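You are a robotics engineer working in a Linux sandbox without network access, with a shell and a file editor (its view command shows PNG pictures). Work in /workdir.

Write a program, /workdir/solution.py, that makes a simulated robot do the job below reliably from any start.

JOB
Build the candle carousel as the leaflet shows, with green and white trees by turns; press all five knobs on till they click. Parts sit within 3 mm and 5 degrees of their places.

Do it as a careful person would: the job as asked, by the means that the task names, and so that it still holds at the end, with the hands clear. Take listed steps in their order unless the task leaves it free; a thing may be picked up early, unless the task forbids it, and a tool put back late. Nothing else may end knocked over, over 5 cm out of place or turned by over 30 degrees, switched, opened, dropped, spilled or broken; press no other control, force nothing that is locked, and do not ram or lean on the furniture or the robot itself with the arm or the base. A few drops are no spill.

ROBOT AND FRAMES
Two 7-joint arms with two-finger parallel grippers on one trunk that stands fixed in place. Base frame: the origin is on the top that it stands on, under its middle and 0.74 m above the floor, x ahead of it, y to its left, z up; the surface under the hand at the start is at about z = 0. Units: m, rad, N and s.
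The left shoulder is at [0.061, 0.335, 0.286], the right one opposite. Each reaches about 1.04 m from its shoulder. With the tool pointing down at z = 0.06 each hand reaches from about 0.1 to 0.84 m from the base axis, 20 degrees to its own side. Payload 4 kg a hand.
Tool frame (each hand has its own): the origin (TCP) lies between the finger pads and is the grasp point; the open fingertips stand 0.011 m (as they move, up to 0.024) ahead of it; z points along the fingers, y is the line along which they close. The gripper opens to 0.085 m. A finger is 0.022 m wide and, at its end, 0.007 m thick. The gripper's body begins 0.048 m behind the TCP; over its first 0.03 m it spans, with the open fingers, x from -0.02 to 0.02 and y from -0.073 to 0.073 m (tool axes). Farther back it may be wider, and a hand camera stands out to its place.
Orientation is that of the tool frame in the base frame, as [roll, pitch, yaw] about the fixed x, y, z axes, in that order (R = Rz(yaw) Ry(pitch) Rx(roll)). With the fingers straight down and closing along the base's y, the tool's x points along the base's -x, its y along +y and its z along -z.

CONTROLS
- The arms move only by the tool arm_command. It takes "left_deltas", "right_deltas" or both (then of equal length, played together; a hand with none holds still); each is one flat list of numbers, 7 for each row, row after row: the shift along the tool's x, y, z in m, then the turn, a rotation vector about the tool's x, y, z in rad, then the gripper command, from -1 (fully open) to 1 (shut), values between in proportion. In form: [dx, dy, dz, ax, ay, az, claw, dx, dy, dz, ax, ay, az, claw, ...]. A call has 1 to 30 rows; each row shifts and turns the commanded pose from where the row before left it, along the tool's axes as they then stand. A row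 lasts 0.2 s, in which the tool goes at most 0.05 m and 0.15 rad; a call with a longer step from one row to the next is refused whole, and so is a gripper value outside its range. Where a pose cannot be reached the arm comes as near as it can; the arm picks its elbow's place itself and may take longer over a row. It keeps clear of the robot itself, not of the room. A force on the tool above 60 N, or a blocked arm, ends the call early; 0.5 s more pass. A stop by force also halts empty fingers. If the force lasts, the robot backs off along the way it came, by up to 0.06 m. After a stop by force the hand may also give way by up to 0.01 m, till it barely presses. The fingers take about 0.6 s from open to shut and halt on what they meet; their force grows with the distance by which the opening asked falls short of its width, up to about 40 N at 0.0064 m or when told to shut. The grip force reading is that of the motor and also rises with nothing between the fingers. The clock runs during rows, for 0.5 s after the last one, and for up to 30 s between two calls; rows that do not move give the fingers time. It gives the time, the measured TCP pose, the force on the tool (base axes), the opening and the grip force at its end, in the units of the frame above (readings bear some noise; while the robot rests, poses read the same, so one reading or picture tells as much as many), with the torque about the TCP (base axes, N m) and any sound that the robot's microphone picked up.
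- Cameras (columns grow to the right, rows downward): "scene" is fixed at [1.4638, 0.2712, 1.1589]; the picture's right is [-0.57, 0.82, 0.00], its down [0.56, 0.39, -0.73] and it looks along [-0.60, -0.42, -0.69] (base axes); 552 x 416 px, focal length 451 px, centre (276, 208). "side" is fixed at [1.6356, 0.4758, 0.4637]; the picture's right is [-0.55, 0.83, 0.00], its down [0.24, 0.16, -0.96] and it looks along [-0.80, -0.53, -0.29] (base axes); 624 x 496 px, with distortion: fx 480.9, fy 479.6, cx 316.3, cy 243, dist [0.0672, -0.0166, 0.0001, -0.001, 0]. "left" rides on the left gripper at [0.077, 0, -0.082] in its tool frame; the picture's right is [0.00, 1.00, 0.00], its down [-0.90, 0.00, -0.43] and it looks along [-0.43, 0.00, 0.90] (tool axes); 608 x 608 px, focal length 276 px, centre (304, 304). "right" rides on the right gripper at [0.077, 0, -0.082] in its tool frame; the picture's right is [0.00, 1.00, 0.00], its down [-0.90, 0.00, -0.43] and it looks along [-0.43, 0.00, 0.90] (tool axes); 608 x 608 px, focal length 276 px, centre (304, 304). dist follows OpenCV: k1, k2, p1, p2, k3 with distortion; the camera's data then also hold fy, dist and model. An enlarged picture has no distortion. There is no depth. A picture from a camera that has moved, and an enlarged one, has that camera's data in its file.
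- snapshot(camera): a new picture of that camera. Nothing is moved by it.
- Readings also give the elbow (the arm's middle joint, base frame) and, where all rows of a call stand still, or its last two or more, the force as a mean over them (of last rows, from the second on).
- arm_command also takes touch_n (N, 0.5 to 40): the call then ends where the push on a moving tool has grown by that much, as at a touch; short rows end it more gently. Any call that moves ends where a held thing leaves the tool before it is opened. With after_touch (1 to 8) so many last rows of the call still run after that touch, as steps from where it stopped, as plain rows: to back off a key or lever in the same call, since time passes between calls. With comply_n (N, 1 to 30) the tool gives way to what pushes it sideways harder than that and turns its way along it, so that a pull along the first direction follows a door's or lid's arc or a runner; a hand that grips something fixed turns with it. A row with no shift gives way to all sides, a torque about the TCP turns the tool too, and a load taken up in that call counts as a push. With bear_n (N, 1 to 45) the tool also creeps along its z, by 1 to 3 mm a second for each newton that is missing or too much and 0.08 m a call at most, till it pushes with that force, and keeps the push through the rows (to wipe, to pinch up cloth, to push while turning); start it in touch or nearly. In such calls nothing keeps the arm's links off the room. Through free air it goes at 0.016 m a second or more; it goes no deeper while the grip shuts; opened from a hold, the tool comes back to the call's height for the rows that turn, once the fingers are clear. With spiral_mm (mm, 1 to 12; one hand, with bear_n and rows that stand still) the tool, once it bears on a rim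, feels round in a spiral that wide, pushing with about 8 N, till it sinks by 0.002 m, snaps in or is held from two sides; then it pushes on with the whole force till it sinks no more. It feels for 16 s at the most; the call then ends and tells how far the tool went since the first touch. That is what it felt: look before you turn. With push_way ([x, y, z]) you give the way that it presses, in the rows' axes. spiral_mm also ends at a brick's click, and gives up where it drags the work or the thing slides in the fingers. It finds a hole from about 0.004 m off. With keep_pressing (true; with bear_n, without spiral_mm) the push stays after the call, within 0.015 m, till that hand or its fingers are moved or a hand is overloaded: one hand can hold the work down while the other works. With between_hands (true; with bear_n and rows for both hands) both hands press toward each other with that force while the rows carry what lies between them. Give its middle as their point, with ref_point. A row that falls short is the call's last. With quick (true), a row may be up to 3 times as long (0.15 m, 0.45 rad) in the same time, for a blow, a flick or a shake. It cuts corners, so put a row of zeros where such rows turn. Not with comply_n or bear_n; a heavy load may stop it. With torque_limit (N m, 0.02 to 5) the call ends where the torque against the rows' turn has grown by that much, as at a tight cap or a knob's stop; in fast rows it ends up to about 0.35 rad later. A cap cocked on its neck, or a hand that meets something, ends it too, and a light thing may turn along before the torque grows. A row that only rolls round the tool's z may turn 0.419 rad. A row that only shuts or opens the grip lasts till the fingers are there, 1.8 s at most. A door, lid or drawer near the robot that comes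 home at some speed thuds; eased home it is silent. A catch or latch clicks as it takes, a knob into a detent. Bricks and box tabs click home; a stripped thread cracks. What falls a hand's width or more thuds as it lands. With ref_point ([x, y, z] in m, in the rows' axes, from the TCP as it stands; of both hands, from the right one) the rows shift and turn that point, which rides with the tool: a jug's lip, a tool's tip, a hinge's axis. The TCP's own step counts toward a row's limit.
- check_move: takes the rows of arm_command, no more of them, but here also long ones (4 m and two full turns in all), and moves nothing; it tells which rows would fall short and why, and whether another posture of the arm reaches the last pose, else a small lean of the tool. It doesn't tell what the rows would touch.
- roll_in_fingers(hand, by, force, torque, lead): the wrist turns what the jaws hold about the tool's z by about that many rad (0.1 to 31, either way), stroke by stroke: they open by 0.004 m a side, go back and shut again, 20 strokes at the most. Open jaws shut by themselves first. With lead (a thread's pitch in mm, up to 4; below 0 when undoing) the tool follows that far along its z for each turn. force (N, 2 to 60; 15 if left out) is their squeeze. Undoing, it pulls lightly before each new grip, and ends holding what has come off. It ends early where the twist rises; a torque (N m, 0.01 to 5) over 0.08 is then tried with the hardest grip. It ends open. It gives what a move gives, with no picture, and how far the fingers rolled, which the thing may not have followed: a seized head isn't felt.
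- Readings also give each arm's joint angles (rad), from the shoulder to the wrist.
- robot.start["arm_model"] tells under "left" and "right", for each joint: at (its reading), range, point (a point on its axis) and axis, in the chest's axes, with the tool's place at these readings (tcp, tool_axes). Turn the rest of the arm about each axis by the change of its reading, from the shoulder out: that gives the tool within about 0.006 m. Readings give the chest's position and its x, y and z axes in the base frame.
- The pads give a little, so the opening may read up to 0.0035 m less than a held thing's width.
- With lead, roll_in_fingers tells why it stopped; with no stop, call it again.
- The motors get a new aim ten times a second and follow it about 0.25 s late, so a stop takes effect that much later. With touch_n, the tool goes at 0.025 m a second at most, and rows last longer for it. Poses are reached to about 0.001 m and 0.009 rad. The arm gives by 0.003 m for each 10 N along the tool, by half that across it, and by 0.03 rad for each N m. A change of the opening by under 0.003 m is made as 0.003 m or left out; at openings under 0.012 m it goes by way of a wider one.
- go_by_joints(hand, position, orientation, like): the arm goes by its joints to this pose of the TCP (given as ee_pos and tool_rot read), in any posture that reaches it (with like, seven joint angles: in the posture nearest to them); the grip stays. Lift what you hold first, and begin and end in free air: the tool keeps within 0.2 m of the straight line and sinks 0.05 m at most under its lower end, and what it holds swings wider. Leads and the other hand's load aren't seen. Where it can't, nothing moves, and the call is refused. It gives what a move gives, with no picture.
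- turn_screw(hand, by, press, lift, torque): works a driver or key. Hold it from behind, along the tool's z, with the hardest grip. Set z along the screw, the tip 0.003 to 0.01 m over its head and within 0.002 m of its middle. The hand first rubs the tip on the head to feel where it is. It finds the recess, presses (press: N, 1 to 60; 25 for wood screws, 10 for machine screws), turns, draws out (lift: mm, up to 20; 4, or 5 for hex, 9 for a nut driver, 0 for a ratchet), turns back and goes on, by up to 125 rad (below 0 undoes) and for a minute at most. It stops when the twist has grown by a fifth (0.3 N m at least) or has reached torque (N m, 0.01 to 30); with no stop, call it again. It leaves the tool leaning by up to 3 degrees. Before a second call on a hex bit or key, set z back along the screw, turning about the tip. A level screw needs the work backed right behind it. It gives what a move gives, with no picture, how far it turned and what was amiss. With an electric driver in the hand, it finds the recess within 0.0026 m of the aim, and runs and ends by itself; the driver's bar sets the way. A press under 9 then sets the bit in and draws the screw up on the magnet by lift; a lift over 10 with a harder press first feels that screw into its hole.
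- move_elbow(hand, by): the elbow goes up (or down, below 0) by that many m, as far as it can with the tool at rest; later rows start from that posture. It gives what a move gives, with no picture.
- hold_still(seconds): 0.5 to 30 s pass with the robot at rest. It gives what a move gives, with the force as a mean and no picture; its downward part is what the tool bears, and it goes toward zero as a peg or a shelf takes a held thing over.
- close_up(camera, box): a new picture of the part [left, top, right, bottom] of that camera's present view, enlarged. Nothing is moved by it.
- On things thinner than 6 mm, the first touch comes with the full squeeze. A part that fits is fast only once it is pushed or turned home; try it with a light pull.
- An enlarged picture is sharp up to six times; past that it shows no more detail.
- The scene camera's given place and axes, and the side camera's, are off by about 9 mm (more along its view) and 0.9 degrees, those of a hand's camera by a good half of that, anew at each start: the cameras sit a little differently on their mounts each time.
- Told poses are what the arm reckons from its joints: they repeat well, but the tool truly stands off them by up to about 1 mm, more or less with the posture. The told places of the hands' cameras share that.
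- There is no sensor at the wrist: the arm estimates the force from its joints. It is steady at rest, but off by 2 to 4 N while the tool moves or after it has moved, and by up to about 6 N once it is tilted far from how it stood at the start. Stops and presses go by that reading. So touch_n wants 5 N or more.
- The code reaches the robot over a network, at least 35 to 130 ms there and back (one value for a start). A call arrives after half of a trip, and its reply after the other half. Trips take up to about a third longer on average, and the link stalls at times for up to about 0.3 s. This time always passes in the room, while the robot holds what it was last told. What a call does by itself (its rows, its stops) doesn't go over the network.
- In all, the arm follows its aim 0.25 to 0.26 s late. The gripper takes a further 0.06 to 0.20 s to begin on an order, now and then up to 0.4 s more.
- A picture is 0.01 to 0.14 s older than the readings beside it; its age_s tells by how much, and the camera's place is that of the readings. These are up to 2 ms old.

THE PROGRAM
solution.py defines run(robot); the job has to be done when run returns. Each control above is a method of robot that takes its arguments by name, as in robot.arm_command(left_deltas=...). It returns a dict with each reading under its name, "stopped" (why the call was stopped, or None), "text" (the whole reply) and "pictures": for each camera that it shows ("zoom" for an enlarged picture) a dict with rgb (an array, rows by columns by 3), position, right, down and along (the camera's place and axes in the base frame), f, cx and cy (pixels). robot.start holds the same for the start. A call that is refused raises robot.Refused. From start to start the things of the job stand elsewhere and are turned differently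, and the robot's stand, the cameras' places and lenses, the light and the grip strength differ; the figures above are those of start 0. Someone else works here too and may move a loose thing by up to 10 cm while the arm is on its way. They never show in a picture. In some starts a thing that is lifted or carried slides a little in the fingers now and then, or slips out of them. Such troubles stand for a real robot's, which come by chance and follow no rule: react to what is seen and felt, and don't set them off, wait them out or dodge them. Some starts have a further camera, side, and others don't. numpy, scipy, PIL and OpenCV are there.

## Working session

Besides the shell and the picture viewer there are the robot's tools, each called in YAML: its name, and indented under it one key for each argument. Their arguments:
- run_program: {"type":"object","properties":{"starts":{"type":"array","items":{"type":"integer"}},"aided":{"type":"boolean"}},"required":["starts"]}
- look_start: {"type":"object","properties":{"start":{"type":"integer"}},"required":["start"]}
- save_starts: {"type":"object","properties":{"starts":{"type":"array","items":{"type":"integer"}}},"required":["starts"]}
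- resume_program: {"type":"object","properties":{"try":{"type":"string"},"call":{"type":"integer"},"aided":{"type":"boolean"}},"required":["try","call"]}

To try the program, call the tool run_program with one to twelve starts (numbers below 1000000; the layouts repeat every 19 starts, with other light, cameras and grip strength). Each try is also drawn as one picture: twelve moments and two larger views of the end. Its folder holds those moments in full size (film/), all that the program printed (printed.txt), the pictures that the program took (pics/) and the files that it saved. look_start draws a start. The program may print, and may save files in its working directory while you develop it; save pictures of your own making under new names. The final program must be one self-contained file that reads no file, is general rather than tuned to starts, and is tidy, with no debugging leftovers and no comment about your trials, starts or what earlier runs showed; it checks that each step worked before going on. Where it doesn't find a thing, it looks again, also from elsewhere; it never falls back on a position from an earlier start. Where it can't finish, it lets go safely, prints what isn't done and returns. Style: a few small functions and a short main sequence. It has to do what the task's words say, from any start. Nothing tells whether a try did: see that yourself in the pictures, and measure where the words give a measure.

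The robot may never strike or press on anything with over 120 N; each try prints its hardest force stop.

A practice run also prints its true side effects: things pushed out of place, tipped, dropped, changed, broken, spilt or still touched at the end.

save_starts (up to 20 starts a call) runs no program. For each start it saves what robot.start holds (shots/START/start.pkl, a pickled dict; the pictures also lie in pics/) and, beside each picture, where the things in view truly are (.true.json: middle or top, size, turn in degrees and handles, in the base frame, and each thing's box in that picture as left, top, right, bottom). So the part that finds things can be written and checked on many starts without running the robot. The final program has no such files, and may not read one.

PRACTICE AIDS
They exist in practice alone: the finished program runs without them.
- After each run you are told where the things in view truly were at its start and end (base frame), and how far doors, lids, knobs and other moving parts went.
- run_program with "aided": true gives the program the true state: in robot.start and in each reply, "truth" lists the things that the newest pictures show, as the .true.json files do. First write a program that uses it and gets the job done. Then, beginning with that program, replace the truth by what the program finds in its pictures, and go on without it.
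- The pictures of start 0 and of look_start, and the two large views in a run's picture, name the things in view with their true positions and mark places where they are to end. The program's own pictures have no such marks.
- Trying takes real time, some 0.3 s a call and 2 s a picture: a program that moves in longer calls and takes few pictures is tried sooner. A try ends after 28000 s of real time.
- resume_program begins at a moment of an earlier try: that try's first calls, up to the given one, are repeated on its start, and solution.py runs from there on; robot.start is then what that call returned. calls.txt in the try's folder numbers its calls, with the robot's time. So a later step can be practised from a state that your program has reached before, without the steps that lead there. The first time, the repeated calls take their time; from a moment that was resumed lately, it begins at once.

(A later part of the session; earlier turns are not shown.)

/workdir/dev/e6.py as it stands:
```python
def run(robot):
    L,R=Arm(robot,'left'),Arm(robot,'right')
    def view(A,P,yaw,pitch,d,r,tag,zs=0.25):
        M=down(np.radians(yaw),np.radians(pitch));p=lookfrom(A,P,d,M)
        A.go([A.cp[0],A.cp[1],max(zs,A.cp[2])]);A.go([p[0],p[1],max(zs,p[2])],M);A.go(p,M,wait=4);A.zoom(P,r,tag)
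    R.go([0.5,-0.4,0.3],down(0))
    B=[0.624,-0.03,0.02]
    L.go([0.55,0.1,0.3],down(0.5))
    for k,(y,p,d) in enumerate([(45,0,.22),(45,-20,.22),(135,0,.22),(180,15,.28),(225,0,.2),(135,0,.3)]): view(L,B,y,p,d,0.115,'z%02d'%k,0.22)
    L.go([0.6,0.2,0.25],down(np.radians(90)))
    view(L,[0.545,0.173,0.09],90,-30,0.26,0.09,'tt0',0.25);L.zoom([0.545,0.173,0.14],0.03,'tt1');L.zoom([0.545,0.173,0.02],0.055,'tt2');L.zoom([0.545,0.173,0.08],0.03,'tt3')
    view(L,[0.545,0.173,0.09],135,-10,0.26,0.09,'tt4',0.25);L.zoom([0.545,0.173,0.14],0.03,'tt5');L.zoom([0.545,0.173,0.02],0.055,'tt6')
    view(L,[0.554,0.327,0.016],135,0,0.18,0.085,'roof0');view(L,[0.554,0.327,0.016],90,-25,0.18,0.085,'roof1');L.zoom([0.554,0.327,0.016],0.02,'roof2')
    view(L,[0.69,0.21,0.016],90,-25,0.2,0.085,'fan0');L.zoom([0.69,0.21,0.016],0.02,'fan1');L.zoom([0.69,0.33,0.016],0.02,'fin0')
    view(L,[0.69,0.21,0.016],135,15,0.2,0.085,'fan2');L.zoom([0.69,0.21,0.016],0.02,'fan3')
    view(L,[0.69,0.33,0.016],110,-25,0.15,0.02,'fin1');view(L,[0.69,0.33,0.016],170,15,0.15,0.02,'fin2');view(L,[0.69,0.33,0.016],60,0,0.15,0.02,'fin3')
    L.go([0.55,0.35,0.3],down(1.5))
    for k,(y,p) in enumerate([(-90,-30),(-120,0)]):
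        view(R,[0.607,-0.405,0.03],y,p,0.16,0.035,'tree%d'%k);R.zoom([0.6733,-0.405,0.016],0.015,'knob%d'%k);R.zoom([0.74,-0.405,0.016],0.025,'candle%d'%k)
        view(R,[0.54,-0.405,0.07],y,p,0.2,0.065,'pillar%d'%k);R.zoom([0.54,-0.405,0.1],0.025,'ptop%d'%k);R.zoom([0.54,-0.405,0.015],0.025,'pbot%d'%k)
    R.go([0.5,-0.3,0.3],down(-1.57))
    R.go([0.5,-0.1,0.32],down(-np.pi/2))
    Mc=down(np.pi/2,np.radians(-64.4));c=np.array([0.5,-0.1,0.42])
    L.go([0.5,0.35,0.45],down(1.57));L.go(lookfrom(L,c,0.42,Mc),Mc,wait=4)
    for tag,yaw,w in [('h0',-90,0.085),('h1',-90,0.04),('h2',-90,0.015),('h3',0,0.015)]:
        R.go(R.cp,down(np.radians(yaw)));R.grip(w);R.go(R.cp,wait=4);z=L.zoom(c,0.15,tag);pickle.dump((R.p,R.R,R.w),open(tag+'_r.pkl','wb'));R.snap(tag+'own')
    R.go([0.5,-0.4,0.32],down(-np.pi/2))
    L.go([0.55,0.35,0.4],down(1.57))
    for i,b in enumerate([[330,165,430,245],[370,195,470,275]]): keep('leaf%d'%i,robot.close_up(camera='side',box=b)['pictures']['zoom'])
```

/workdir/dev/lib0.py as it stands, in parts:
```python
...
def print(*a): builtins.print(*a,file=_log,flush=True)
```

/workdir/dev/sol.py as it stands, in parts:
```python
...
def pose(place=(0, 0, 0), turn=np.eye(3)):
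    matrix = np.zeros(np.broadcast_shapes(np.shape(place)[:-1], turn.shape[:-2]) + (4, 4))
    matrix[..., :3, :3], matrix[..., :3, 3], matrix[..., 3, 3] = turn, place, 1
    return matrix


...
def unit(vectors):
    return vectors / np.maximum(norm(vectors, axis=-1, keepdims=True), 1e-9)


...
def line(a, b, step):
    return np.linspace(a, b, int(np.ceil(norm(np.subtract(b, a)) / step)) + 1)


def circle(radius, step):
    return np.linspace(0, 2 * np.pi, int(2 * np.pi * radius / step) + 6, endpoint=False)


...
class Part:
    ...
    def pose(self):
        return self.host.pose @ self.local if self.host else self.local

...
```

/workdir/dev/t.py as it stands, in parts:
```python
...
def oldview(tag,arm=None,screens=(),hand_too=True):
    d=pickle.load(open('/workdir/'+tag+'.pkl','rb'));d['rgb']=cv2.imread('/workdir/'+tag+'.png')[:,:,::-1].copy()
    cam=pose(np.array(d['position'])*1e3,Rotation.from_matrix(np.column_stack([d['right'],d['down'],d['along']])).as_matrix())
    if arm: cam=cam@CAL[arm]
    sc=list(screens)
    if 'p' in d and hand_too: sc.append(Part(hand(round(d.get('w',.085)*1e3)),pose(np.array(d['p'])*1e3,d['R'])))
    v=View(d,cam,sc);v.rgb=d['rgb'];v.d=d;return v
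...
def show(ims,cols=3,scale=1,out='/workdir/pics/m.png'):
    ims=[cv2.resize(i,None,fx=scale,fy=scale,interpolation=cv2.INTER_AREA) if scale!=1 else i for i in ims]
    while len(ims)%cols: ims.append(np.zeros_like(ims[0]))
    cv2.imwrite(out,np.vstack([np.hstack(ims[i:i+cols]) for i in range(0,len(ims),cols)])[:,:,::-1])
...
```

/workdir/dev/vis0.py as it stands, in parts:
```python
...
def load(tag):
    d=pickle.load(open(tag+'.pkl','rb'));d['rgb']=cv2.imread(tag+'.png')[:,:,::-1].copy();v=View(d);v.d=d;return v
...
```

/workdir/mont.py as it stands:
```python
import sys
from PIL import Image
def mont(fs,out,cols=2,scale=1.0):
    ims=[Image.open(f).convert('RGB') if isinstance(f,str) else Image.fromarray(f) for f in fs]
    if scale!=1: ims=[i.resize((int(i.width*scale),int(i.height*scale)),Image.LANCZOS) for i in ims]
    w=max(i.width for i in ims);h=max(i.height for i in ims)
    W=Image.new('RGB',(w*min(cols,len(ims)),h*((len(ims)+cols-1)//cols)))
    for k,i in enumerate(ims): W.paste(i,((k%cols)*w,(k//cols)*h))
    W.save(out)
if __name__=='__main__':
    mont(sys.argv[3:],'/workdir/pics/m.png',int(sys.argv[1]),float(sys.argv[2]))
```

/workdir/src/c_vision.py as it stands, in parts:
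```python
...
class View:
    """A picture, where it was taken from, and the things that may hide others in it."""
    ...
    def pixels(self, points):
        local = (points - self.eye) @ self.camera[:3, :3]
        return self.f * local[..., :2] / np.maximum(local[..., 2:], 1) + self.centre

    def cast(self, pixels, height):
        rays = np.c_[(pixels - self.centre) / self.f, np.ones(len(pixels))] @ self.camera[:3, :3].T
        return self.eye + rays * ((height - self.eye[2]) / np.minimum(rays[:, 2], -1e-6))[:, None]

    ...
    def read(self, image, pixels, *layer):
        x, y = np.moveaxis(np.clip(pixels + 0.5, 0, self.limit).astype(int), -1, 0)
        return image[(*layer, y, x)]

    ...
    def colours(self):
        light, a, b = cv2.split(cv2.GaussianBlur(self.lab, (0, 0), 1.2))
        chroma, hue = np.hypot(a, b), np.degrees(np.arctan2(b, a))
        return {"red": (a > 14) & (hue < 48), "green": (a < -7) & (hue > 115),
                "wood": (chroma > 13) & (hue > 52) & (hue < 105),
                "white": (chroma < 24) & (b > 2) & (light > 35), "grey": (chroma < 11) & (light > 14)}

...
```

View /workdir/pics/m.png

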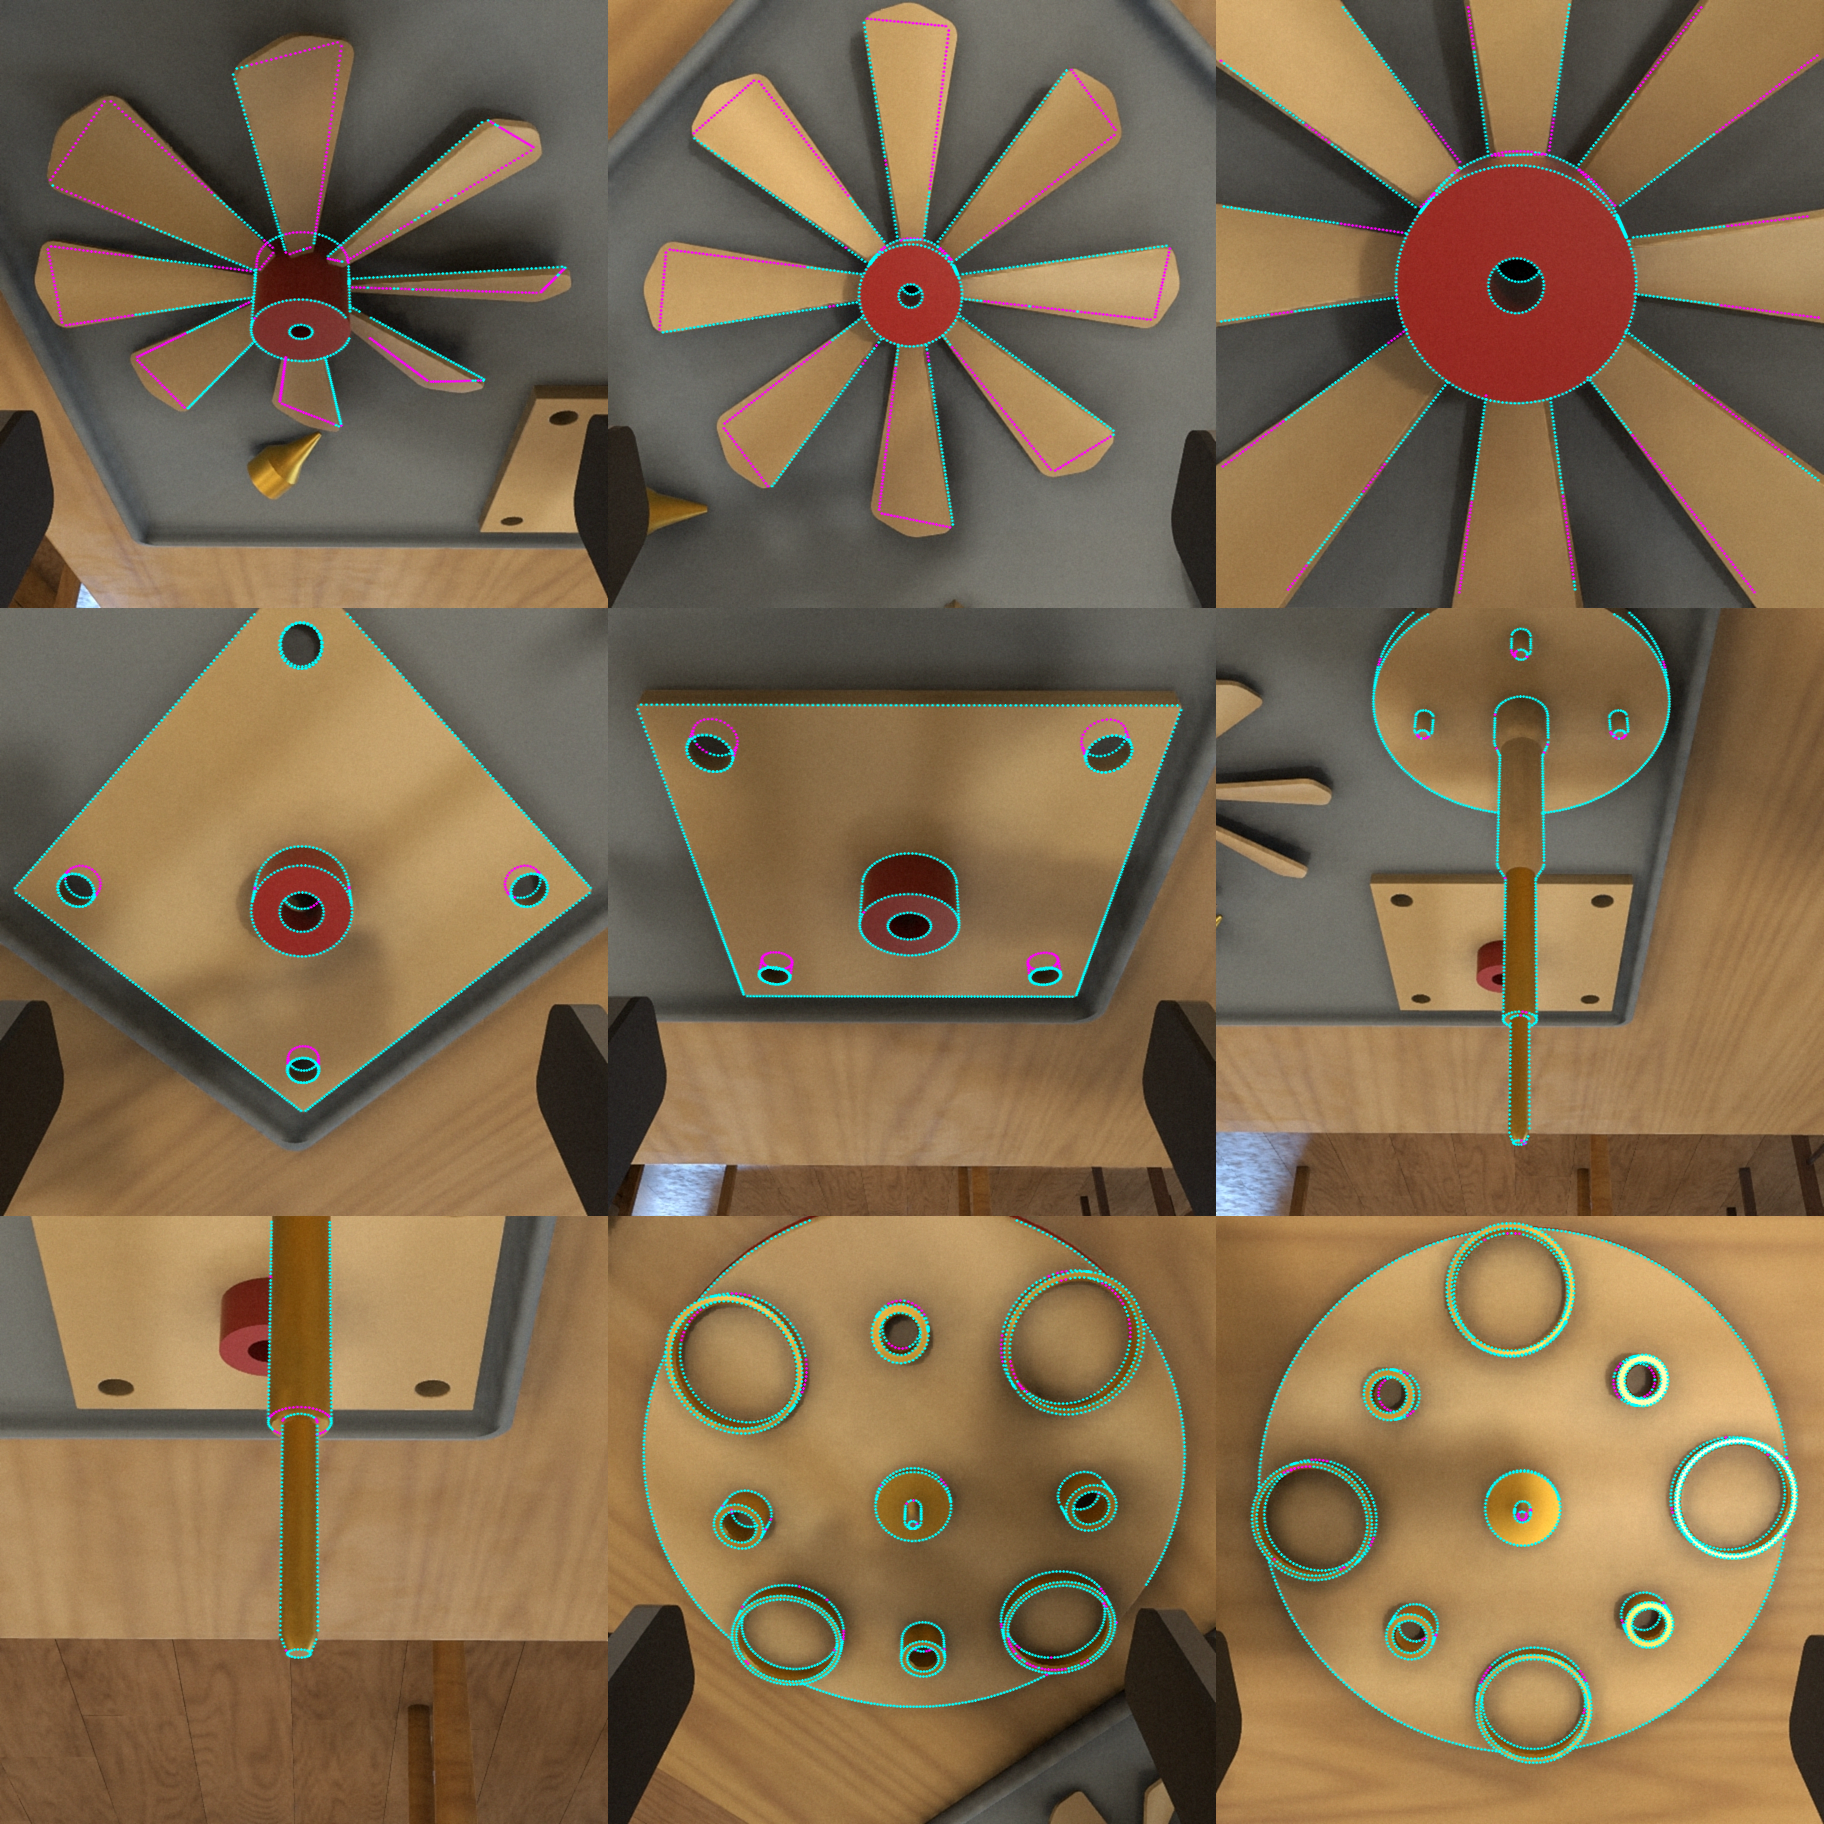

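```bash
cd /workdir/dev && cat > t2.py <<'E'
from t import *
ims=[]
def rect(v,z,x0=200,x1=850,y0=-560,y1=620,s=0.5):
    X,Y=np.meshgrid(np.arange(x0,x1,1/s),np.arange(y0,y1,1/s),indexing='ij');u=v.pixels(np.dstack([X,Y,X*0+z])).astype(np.float32)
    return cv2.remap(v.rgb,u,None,cv2.INTER_LINEAR)
for s in range(19):
    st=pickle.load(open(f'/workdir/shots/{s}/start.pkl','rb'))
    b=[t for f in glob.glob(f'/workdir/shots/{s}/pics/*.true.json') for t in json.load(open(f))['things'] if 'base' in t['name']][0]
    d=st['pictures']['scene'];cam=pose(np.array(d['position'])*1e3,np.column_stack([d['right'],d['down'],d['along']]));v=View(d,cam);v.rgb=d['rgb']
    im=rect(v,0,y0=-500,y1=600,s=0.42);bx,by=np.array(b['centre'][:2])*1e3
    c=(int((by+500)*.42),int((bx-200)*.42));cv2.circle(im,c,42,(0,255,255),1);cv2.line(im,(0,int(c[1]-170*.42)),(999,int(c[1]-170*.42)),(0,255,0),1);cv2.putText(im,str(s),(5,20),0,.7,(255,255,0),2);ims.append(im)
show(ims,4)
for tag,arm in (('runs/003_start0/l0','left'),('runs/003_start0/t0','right')):
    v=oldview(tag,arm);im=rect(v,12,400,850,-500,500,1.5);cv2.imwrite('/workdir/pics/r_%s.png'%arm,im[:,:,::-1])
    g=v.colours['grey'].astype(np.uint8);X,Y=np.meshgrid(np.arange(400,850,.5),np.arange(-500,500,.5),indexing='ij');u=v.pixels(np.dstack([X,Y,X*0+12])).astype(np.float32)
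    m=cv2.remap(g,u,None,cv2.INTER_NEAREST)
    for c in cv2.findContours(m,cv2.RETR_EXTERNAL,cv2.CHAIN_APPROX_SIMPLE)[0]:
        if cv2.contourArea(c)>80000: (a,b),(w,h),an=cv2.minAreaRect(c);print(tag,b/2+400,a/2-500,w/2,h/2,an)
E
python3 t2.py
```

```text
runs/003_start0/l0 666.5434875488281 241.51617431640625 365.4190368652344 495.495849609375 89.91683959960938
runs/003_start0/t0 651.0116577148438 -301.0093688964844 293.4836120605469 391.0079040527344 89.59764862060547
```

View /workdir/pics/m.png

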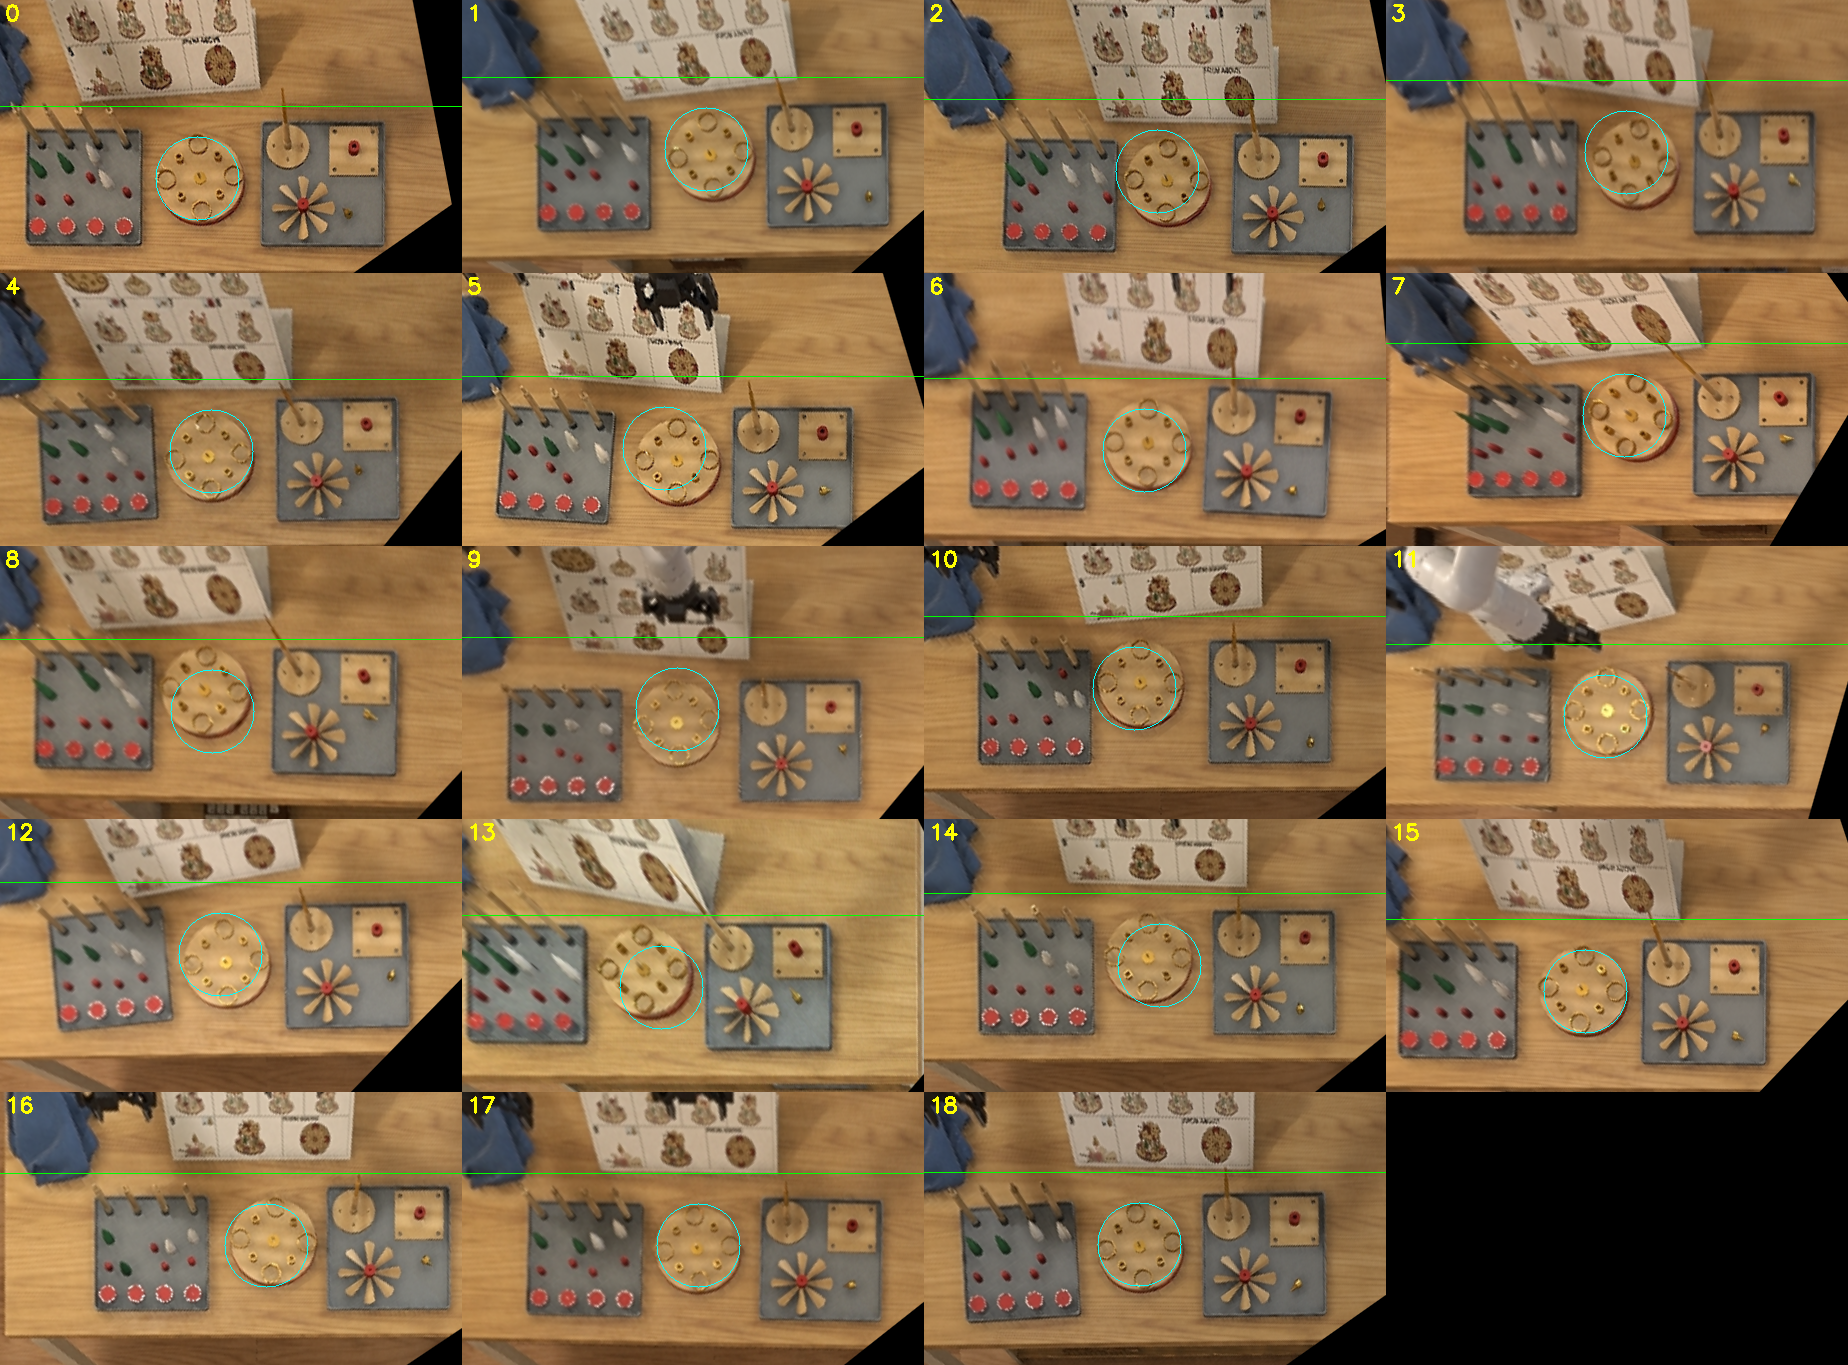

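```bash
cd /workdir; python3 mont.py 3 1 runs/003_start0/{leaf0,leaf1,leaf2,leaf3,l0,t0}.png
```

```text
(no output)
```

View /workdir/pics/m.png

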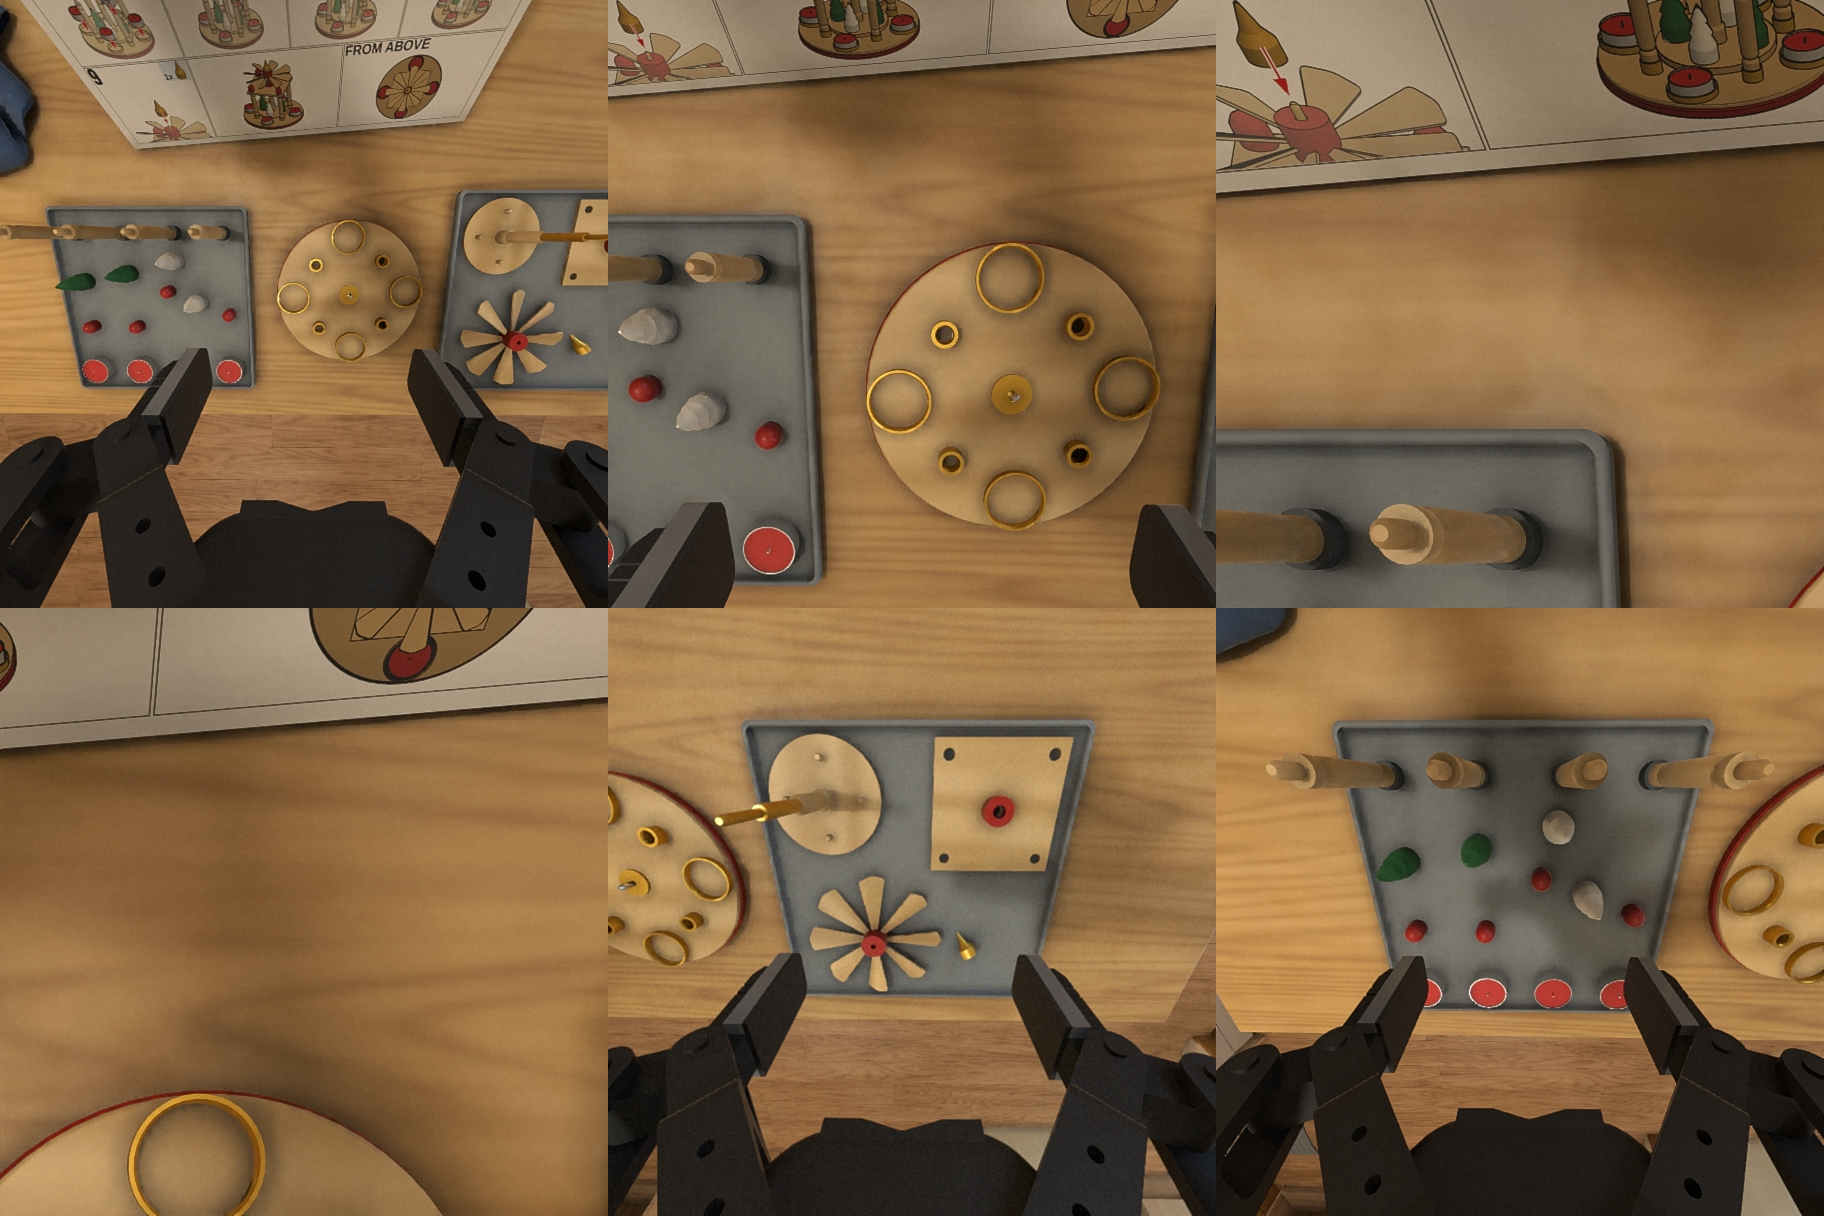

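```bash
cd /workdir/dev && cat > t3.py <<'E'
from t import *
import glob
print(open('/workdir/dev/e1.py').read()[:900])
v=oldview('runs/003_start0/leaf0','right')
for z in (0,4,8):
    P=v.cast(np.array([[137,149],[462,121.]]),z);print(z,P,norm(P[1]-P[0]))
P=v.cast(np.array([[137,149],[462,121.]]),4);e=unit(P[1]-P[0])
for k,u in enumerate(([30,0],[531,0.])):
    r=v.cast(np.array([u]),0)[0]-v.eye;t=((P[k]-v.eye)@e)/(r@e);Q=v.eye+t*r-P[k];print(Q,np.degrees(np.arctan2(norm(Q[:2]),Q[2])))
for tag,arm,us in (('l0','left',[[741-608,720-608],[1097-608,720-608],[900-608,994-608],[780-608,910-608],[1055-608,910-608]]),('t0','right',[[1332-1216,720-608],[1714-1216,719-608],[1520-1216,1009-608],[1383-1216,930-608],[1664-1216,930-608]])):
    v=oldview('runs/003_start0/'+tag,arm)
    for z in (10,14): print(tag,z,v.cast(np.array(us,float),z).round().tolist())
for s in (9,13,2):
    st=pickle.load(open(f'/workdir/shots/{s}/start.pkl','rb'));d=st['pictures']['right'];cam=pose(np.array(d['position'])*1e3,np.column_stack([d['right'],d['down'],d['along']]));v=View(d,cam)
    if s==9: B=np.array([[1711-1504,537-376],[1880-1504,546-376]])/.62;Tp=np.array([[1762-1504,440-376]])/.62
    elif s==2: B=np.array([[973-752,157],[1128-752,157]])/.62;Tp=np.array([[1023-752,39]])/.62
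    else: continue
    P=v.cast(B,4);e=unit(P[1]-P[0]);r=v.cast(Tp,0)[0]-v.eye;t=((P[0]-v.eye)@e)/(r@e);Q=v.eye+t*r-P[0];print(s,P[0],Q,norm(Q))
E
python3 t3.py
```

```text
def run(robot):
    L,R=Arm(robot,'left'),Arm(robot,'right')
    L.go([0.5,0.3,0.3],down())
    # leaflet
    R.go([0.6,-0.1,0.32],down())
    for y in (np.pi/2,-np.pi/2,np.pi*0.99,-np.pi*0.99):
        rows=[0,0,0,0,0,y,-1]
        print(y,robot.check_move(right_deltas=rows)['text'])
        print(y,robot.check_move(left_deltas=rows)['text'])
    R.go([0.6,-0.06,0.12],down())
    R.snap('b0');R.zoom([0.624,-0.03,0.02],0.11,'b1');R.zoom([0.624,-0.03,0.02],0.02,'b2')
    R.go([0.6,-0.06,0.3],down())
    R.go([0.6,-0.3,0.3],down())
    R.go([0.62,-0.3,0.16],down())
    R.snap('t0')
    R.go([0.62,-0.3,0.3],down())
    L.go([0.6,0.25,0.2],down());L.snap('l0')
    L.go([0.6,0.25,0.3],down())
    R.go([0.6,-0.1,0.3],down())
    R.go([0.6,-0.05,0.3],down(0,0.9))
    R.snap('leaf0')
    for i,b in enumerate([[150,100,450,400],[150,100,300,250],[300,100,450,250],[150,250,300,400],[300,250,450,40
0 [[ 432.21 -311.74    0.  ]
 [ 402.01  109.24    0.  ]] 422.0618127373793
4 [[ 433.34 -309.52    4.  ]
 [ 403.44  107.23    4.  ]] 417.82303429272815
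8 [[ 434.47 -307.31    8.  ]
 [ 404.87  105.22    8.  ]] 413.58425584807696
[-76.82  -5.51 118.92] 32.929056726303244
[-55.6   -3.99 101.32] 28.818612835878824
l0 10 [[483.0, 114.0, 10.0], [487.0, 404.0, 10.0], [774.0, 236.0, 10.0], [655.0, 108.0, 10.0], [657.0, 406.0, 10.0]]
l0 14 [[484.0, 116.0, 14.0], [488.0, 402.0, 14.0], [770.0, 236.0, 14.0], [654.0, 111.0, 14.0], [655.0, 404.0, 14.0]]
t0 10 [[504.0, -439.0, 10.0], [505.0, -169.0, 10.0], [775.0, -306.0, 10.0], [675.0, -439.0, 10.0], [673.0, -168.0, 10.0]]
t0 14 [[504.0, -436.0, 14.0], [506.0, -172.0, 14.0], [771.0, -306.0, 14.0], [672.0, -437.0, 14.0], [671.0, -170.0, 14.0]]
9 [ 411.09 -234.16    4.  ] [-146.11    8.41  239.6 ] 280.7630255122413
2 [ 454.94 -102.84    4.  ] [-169.72   -0.1   196.22] 259.44127046847524
```

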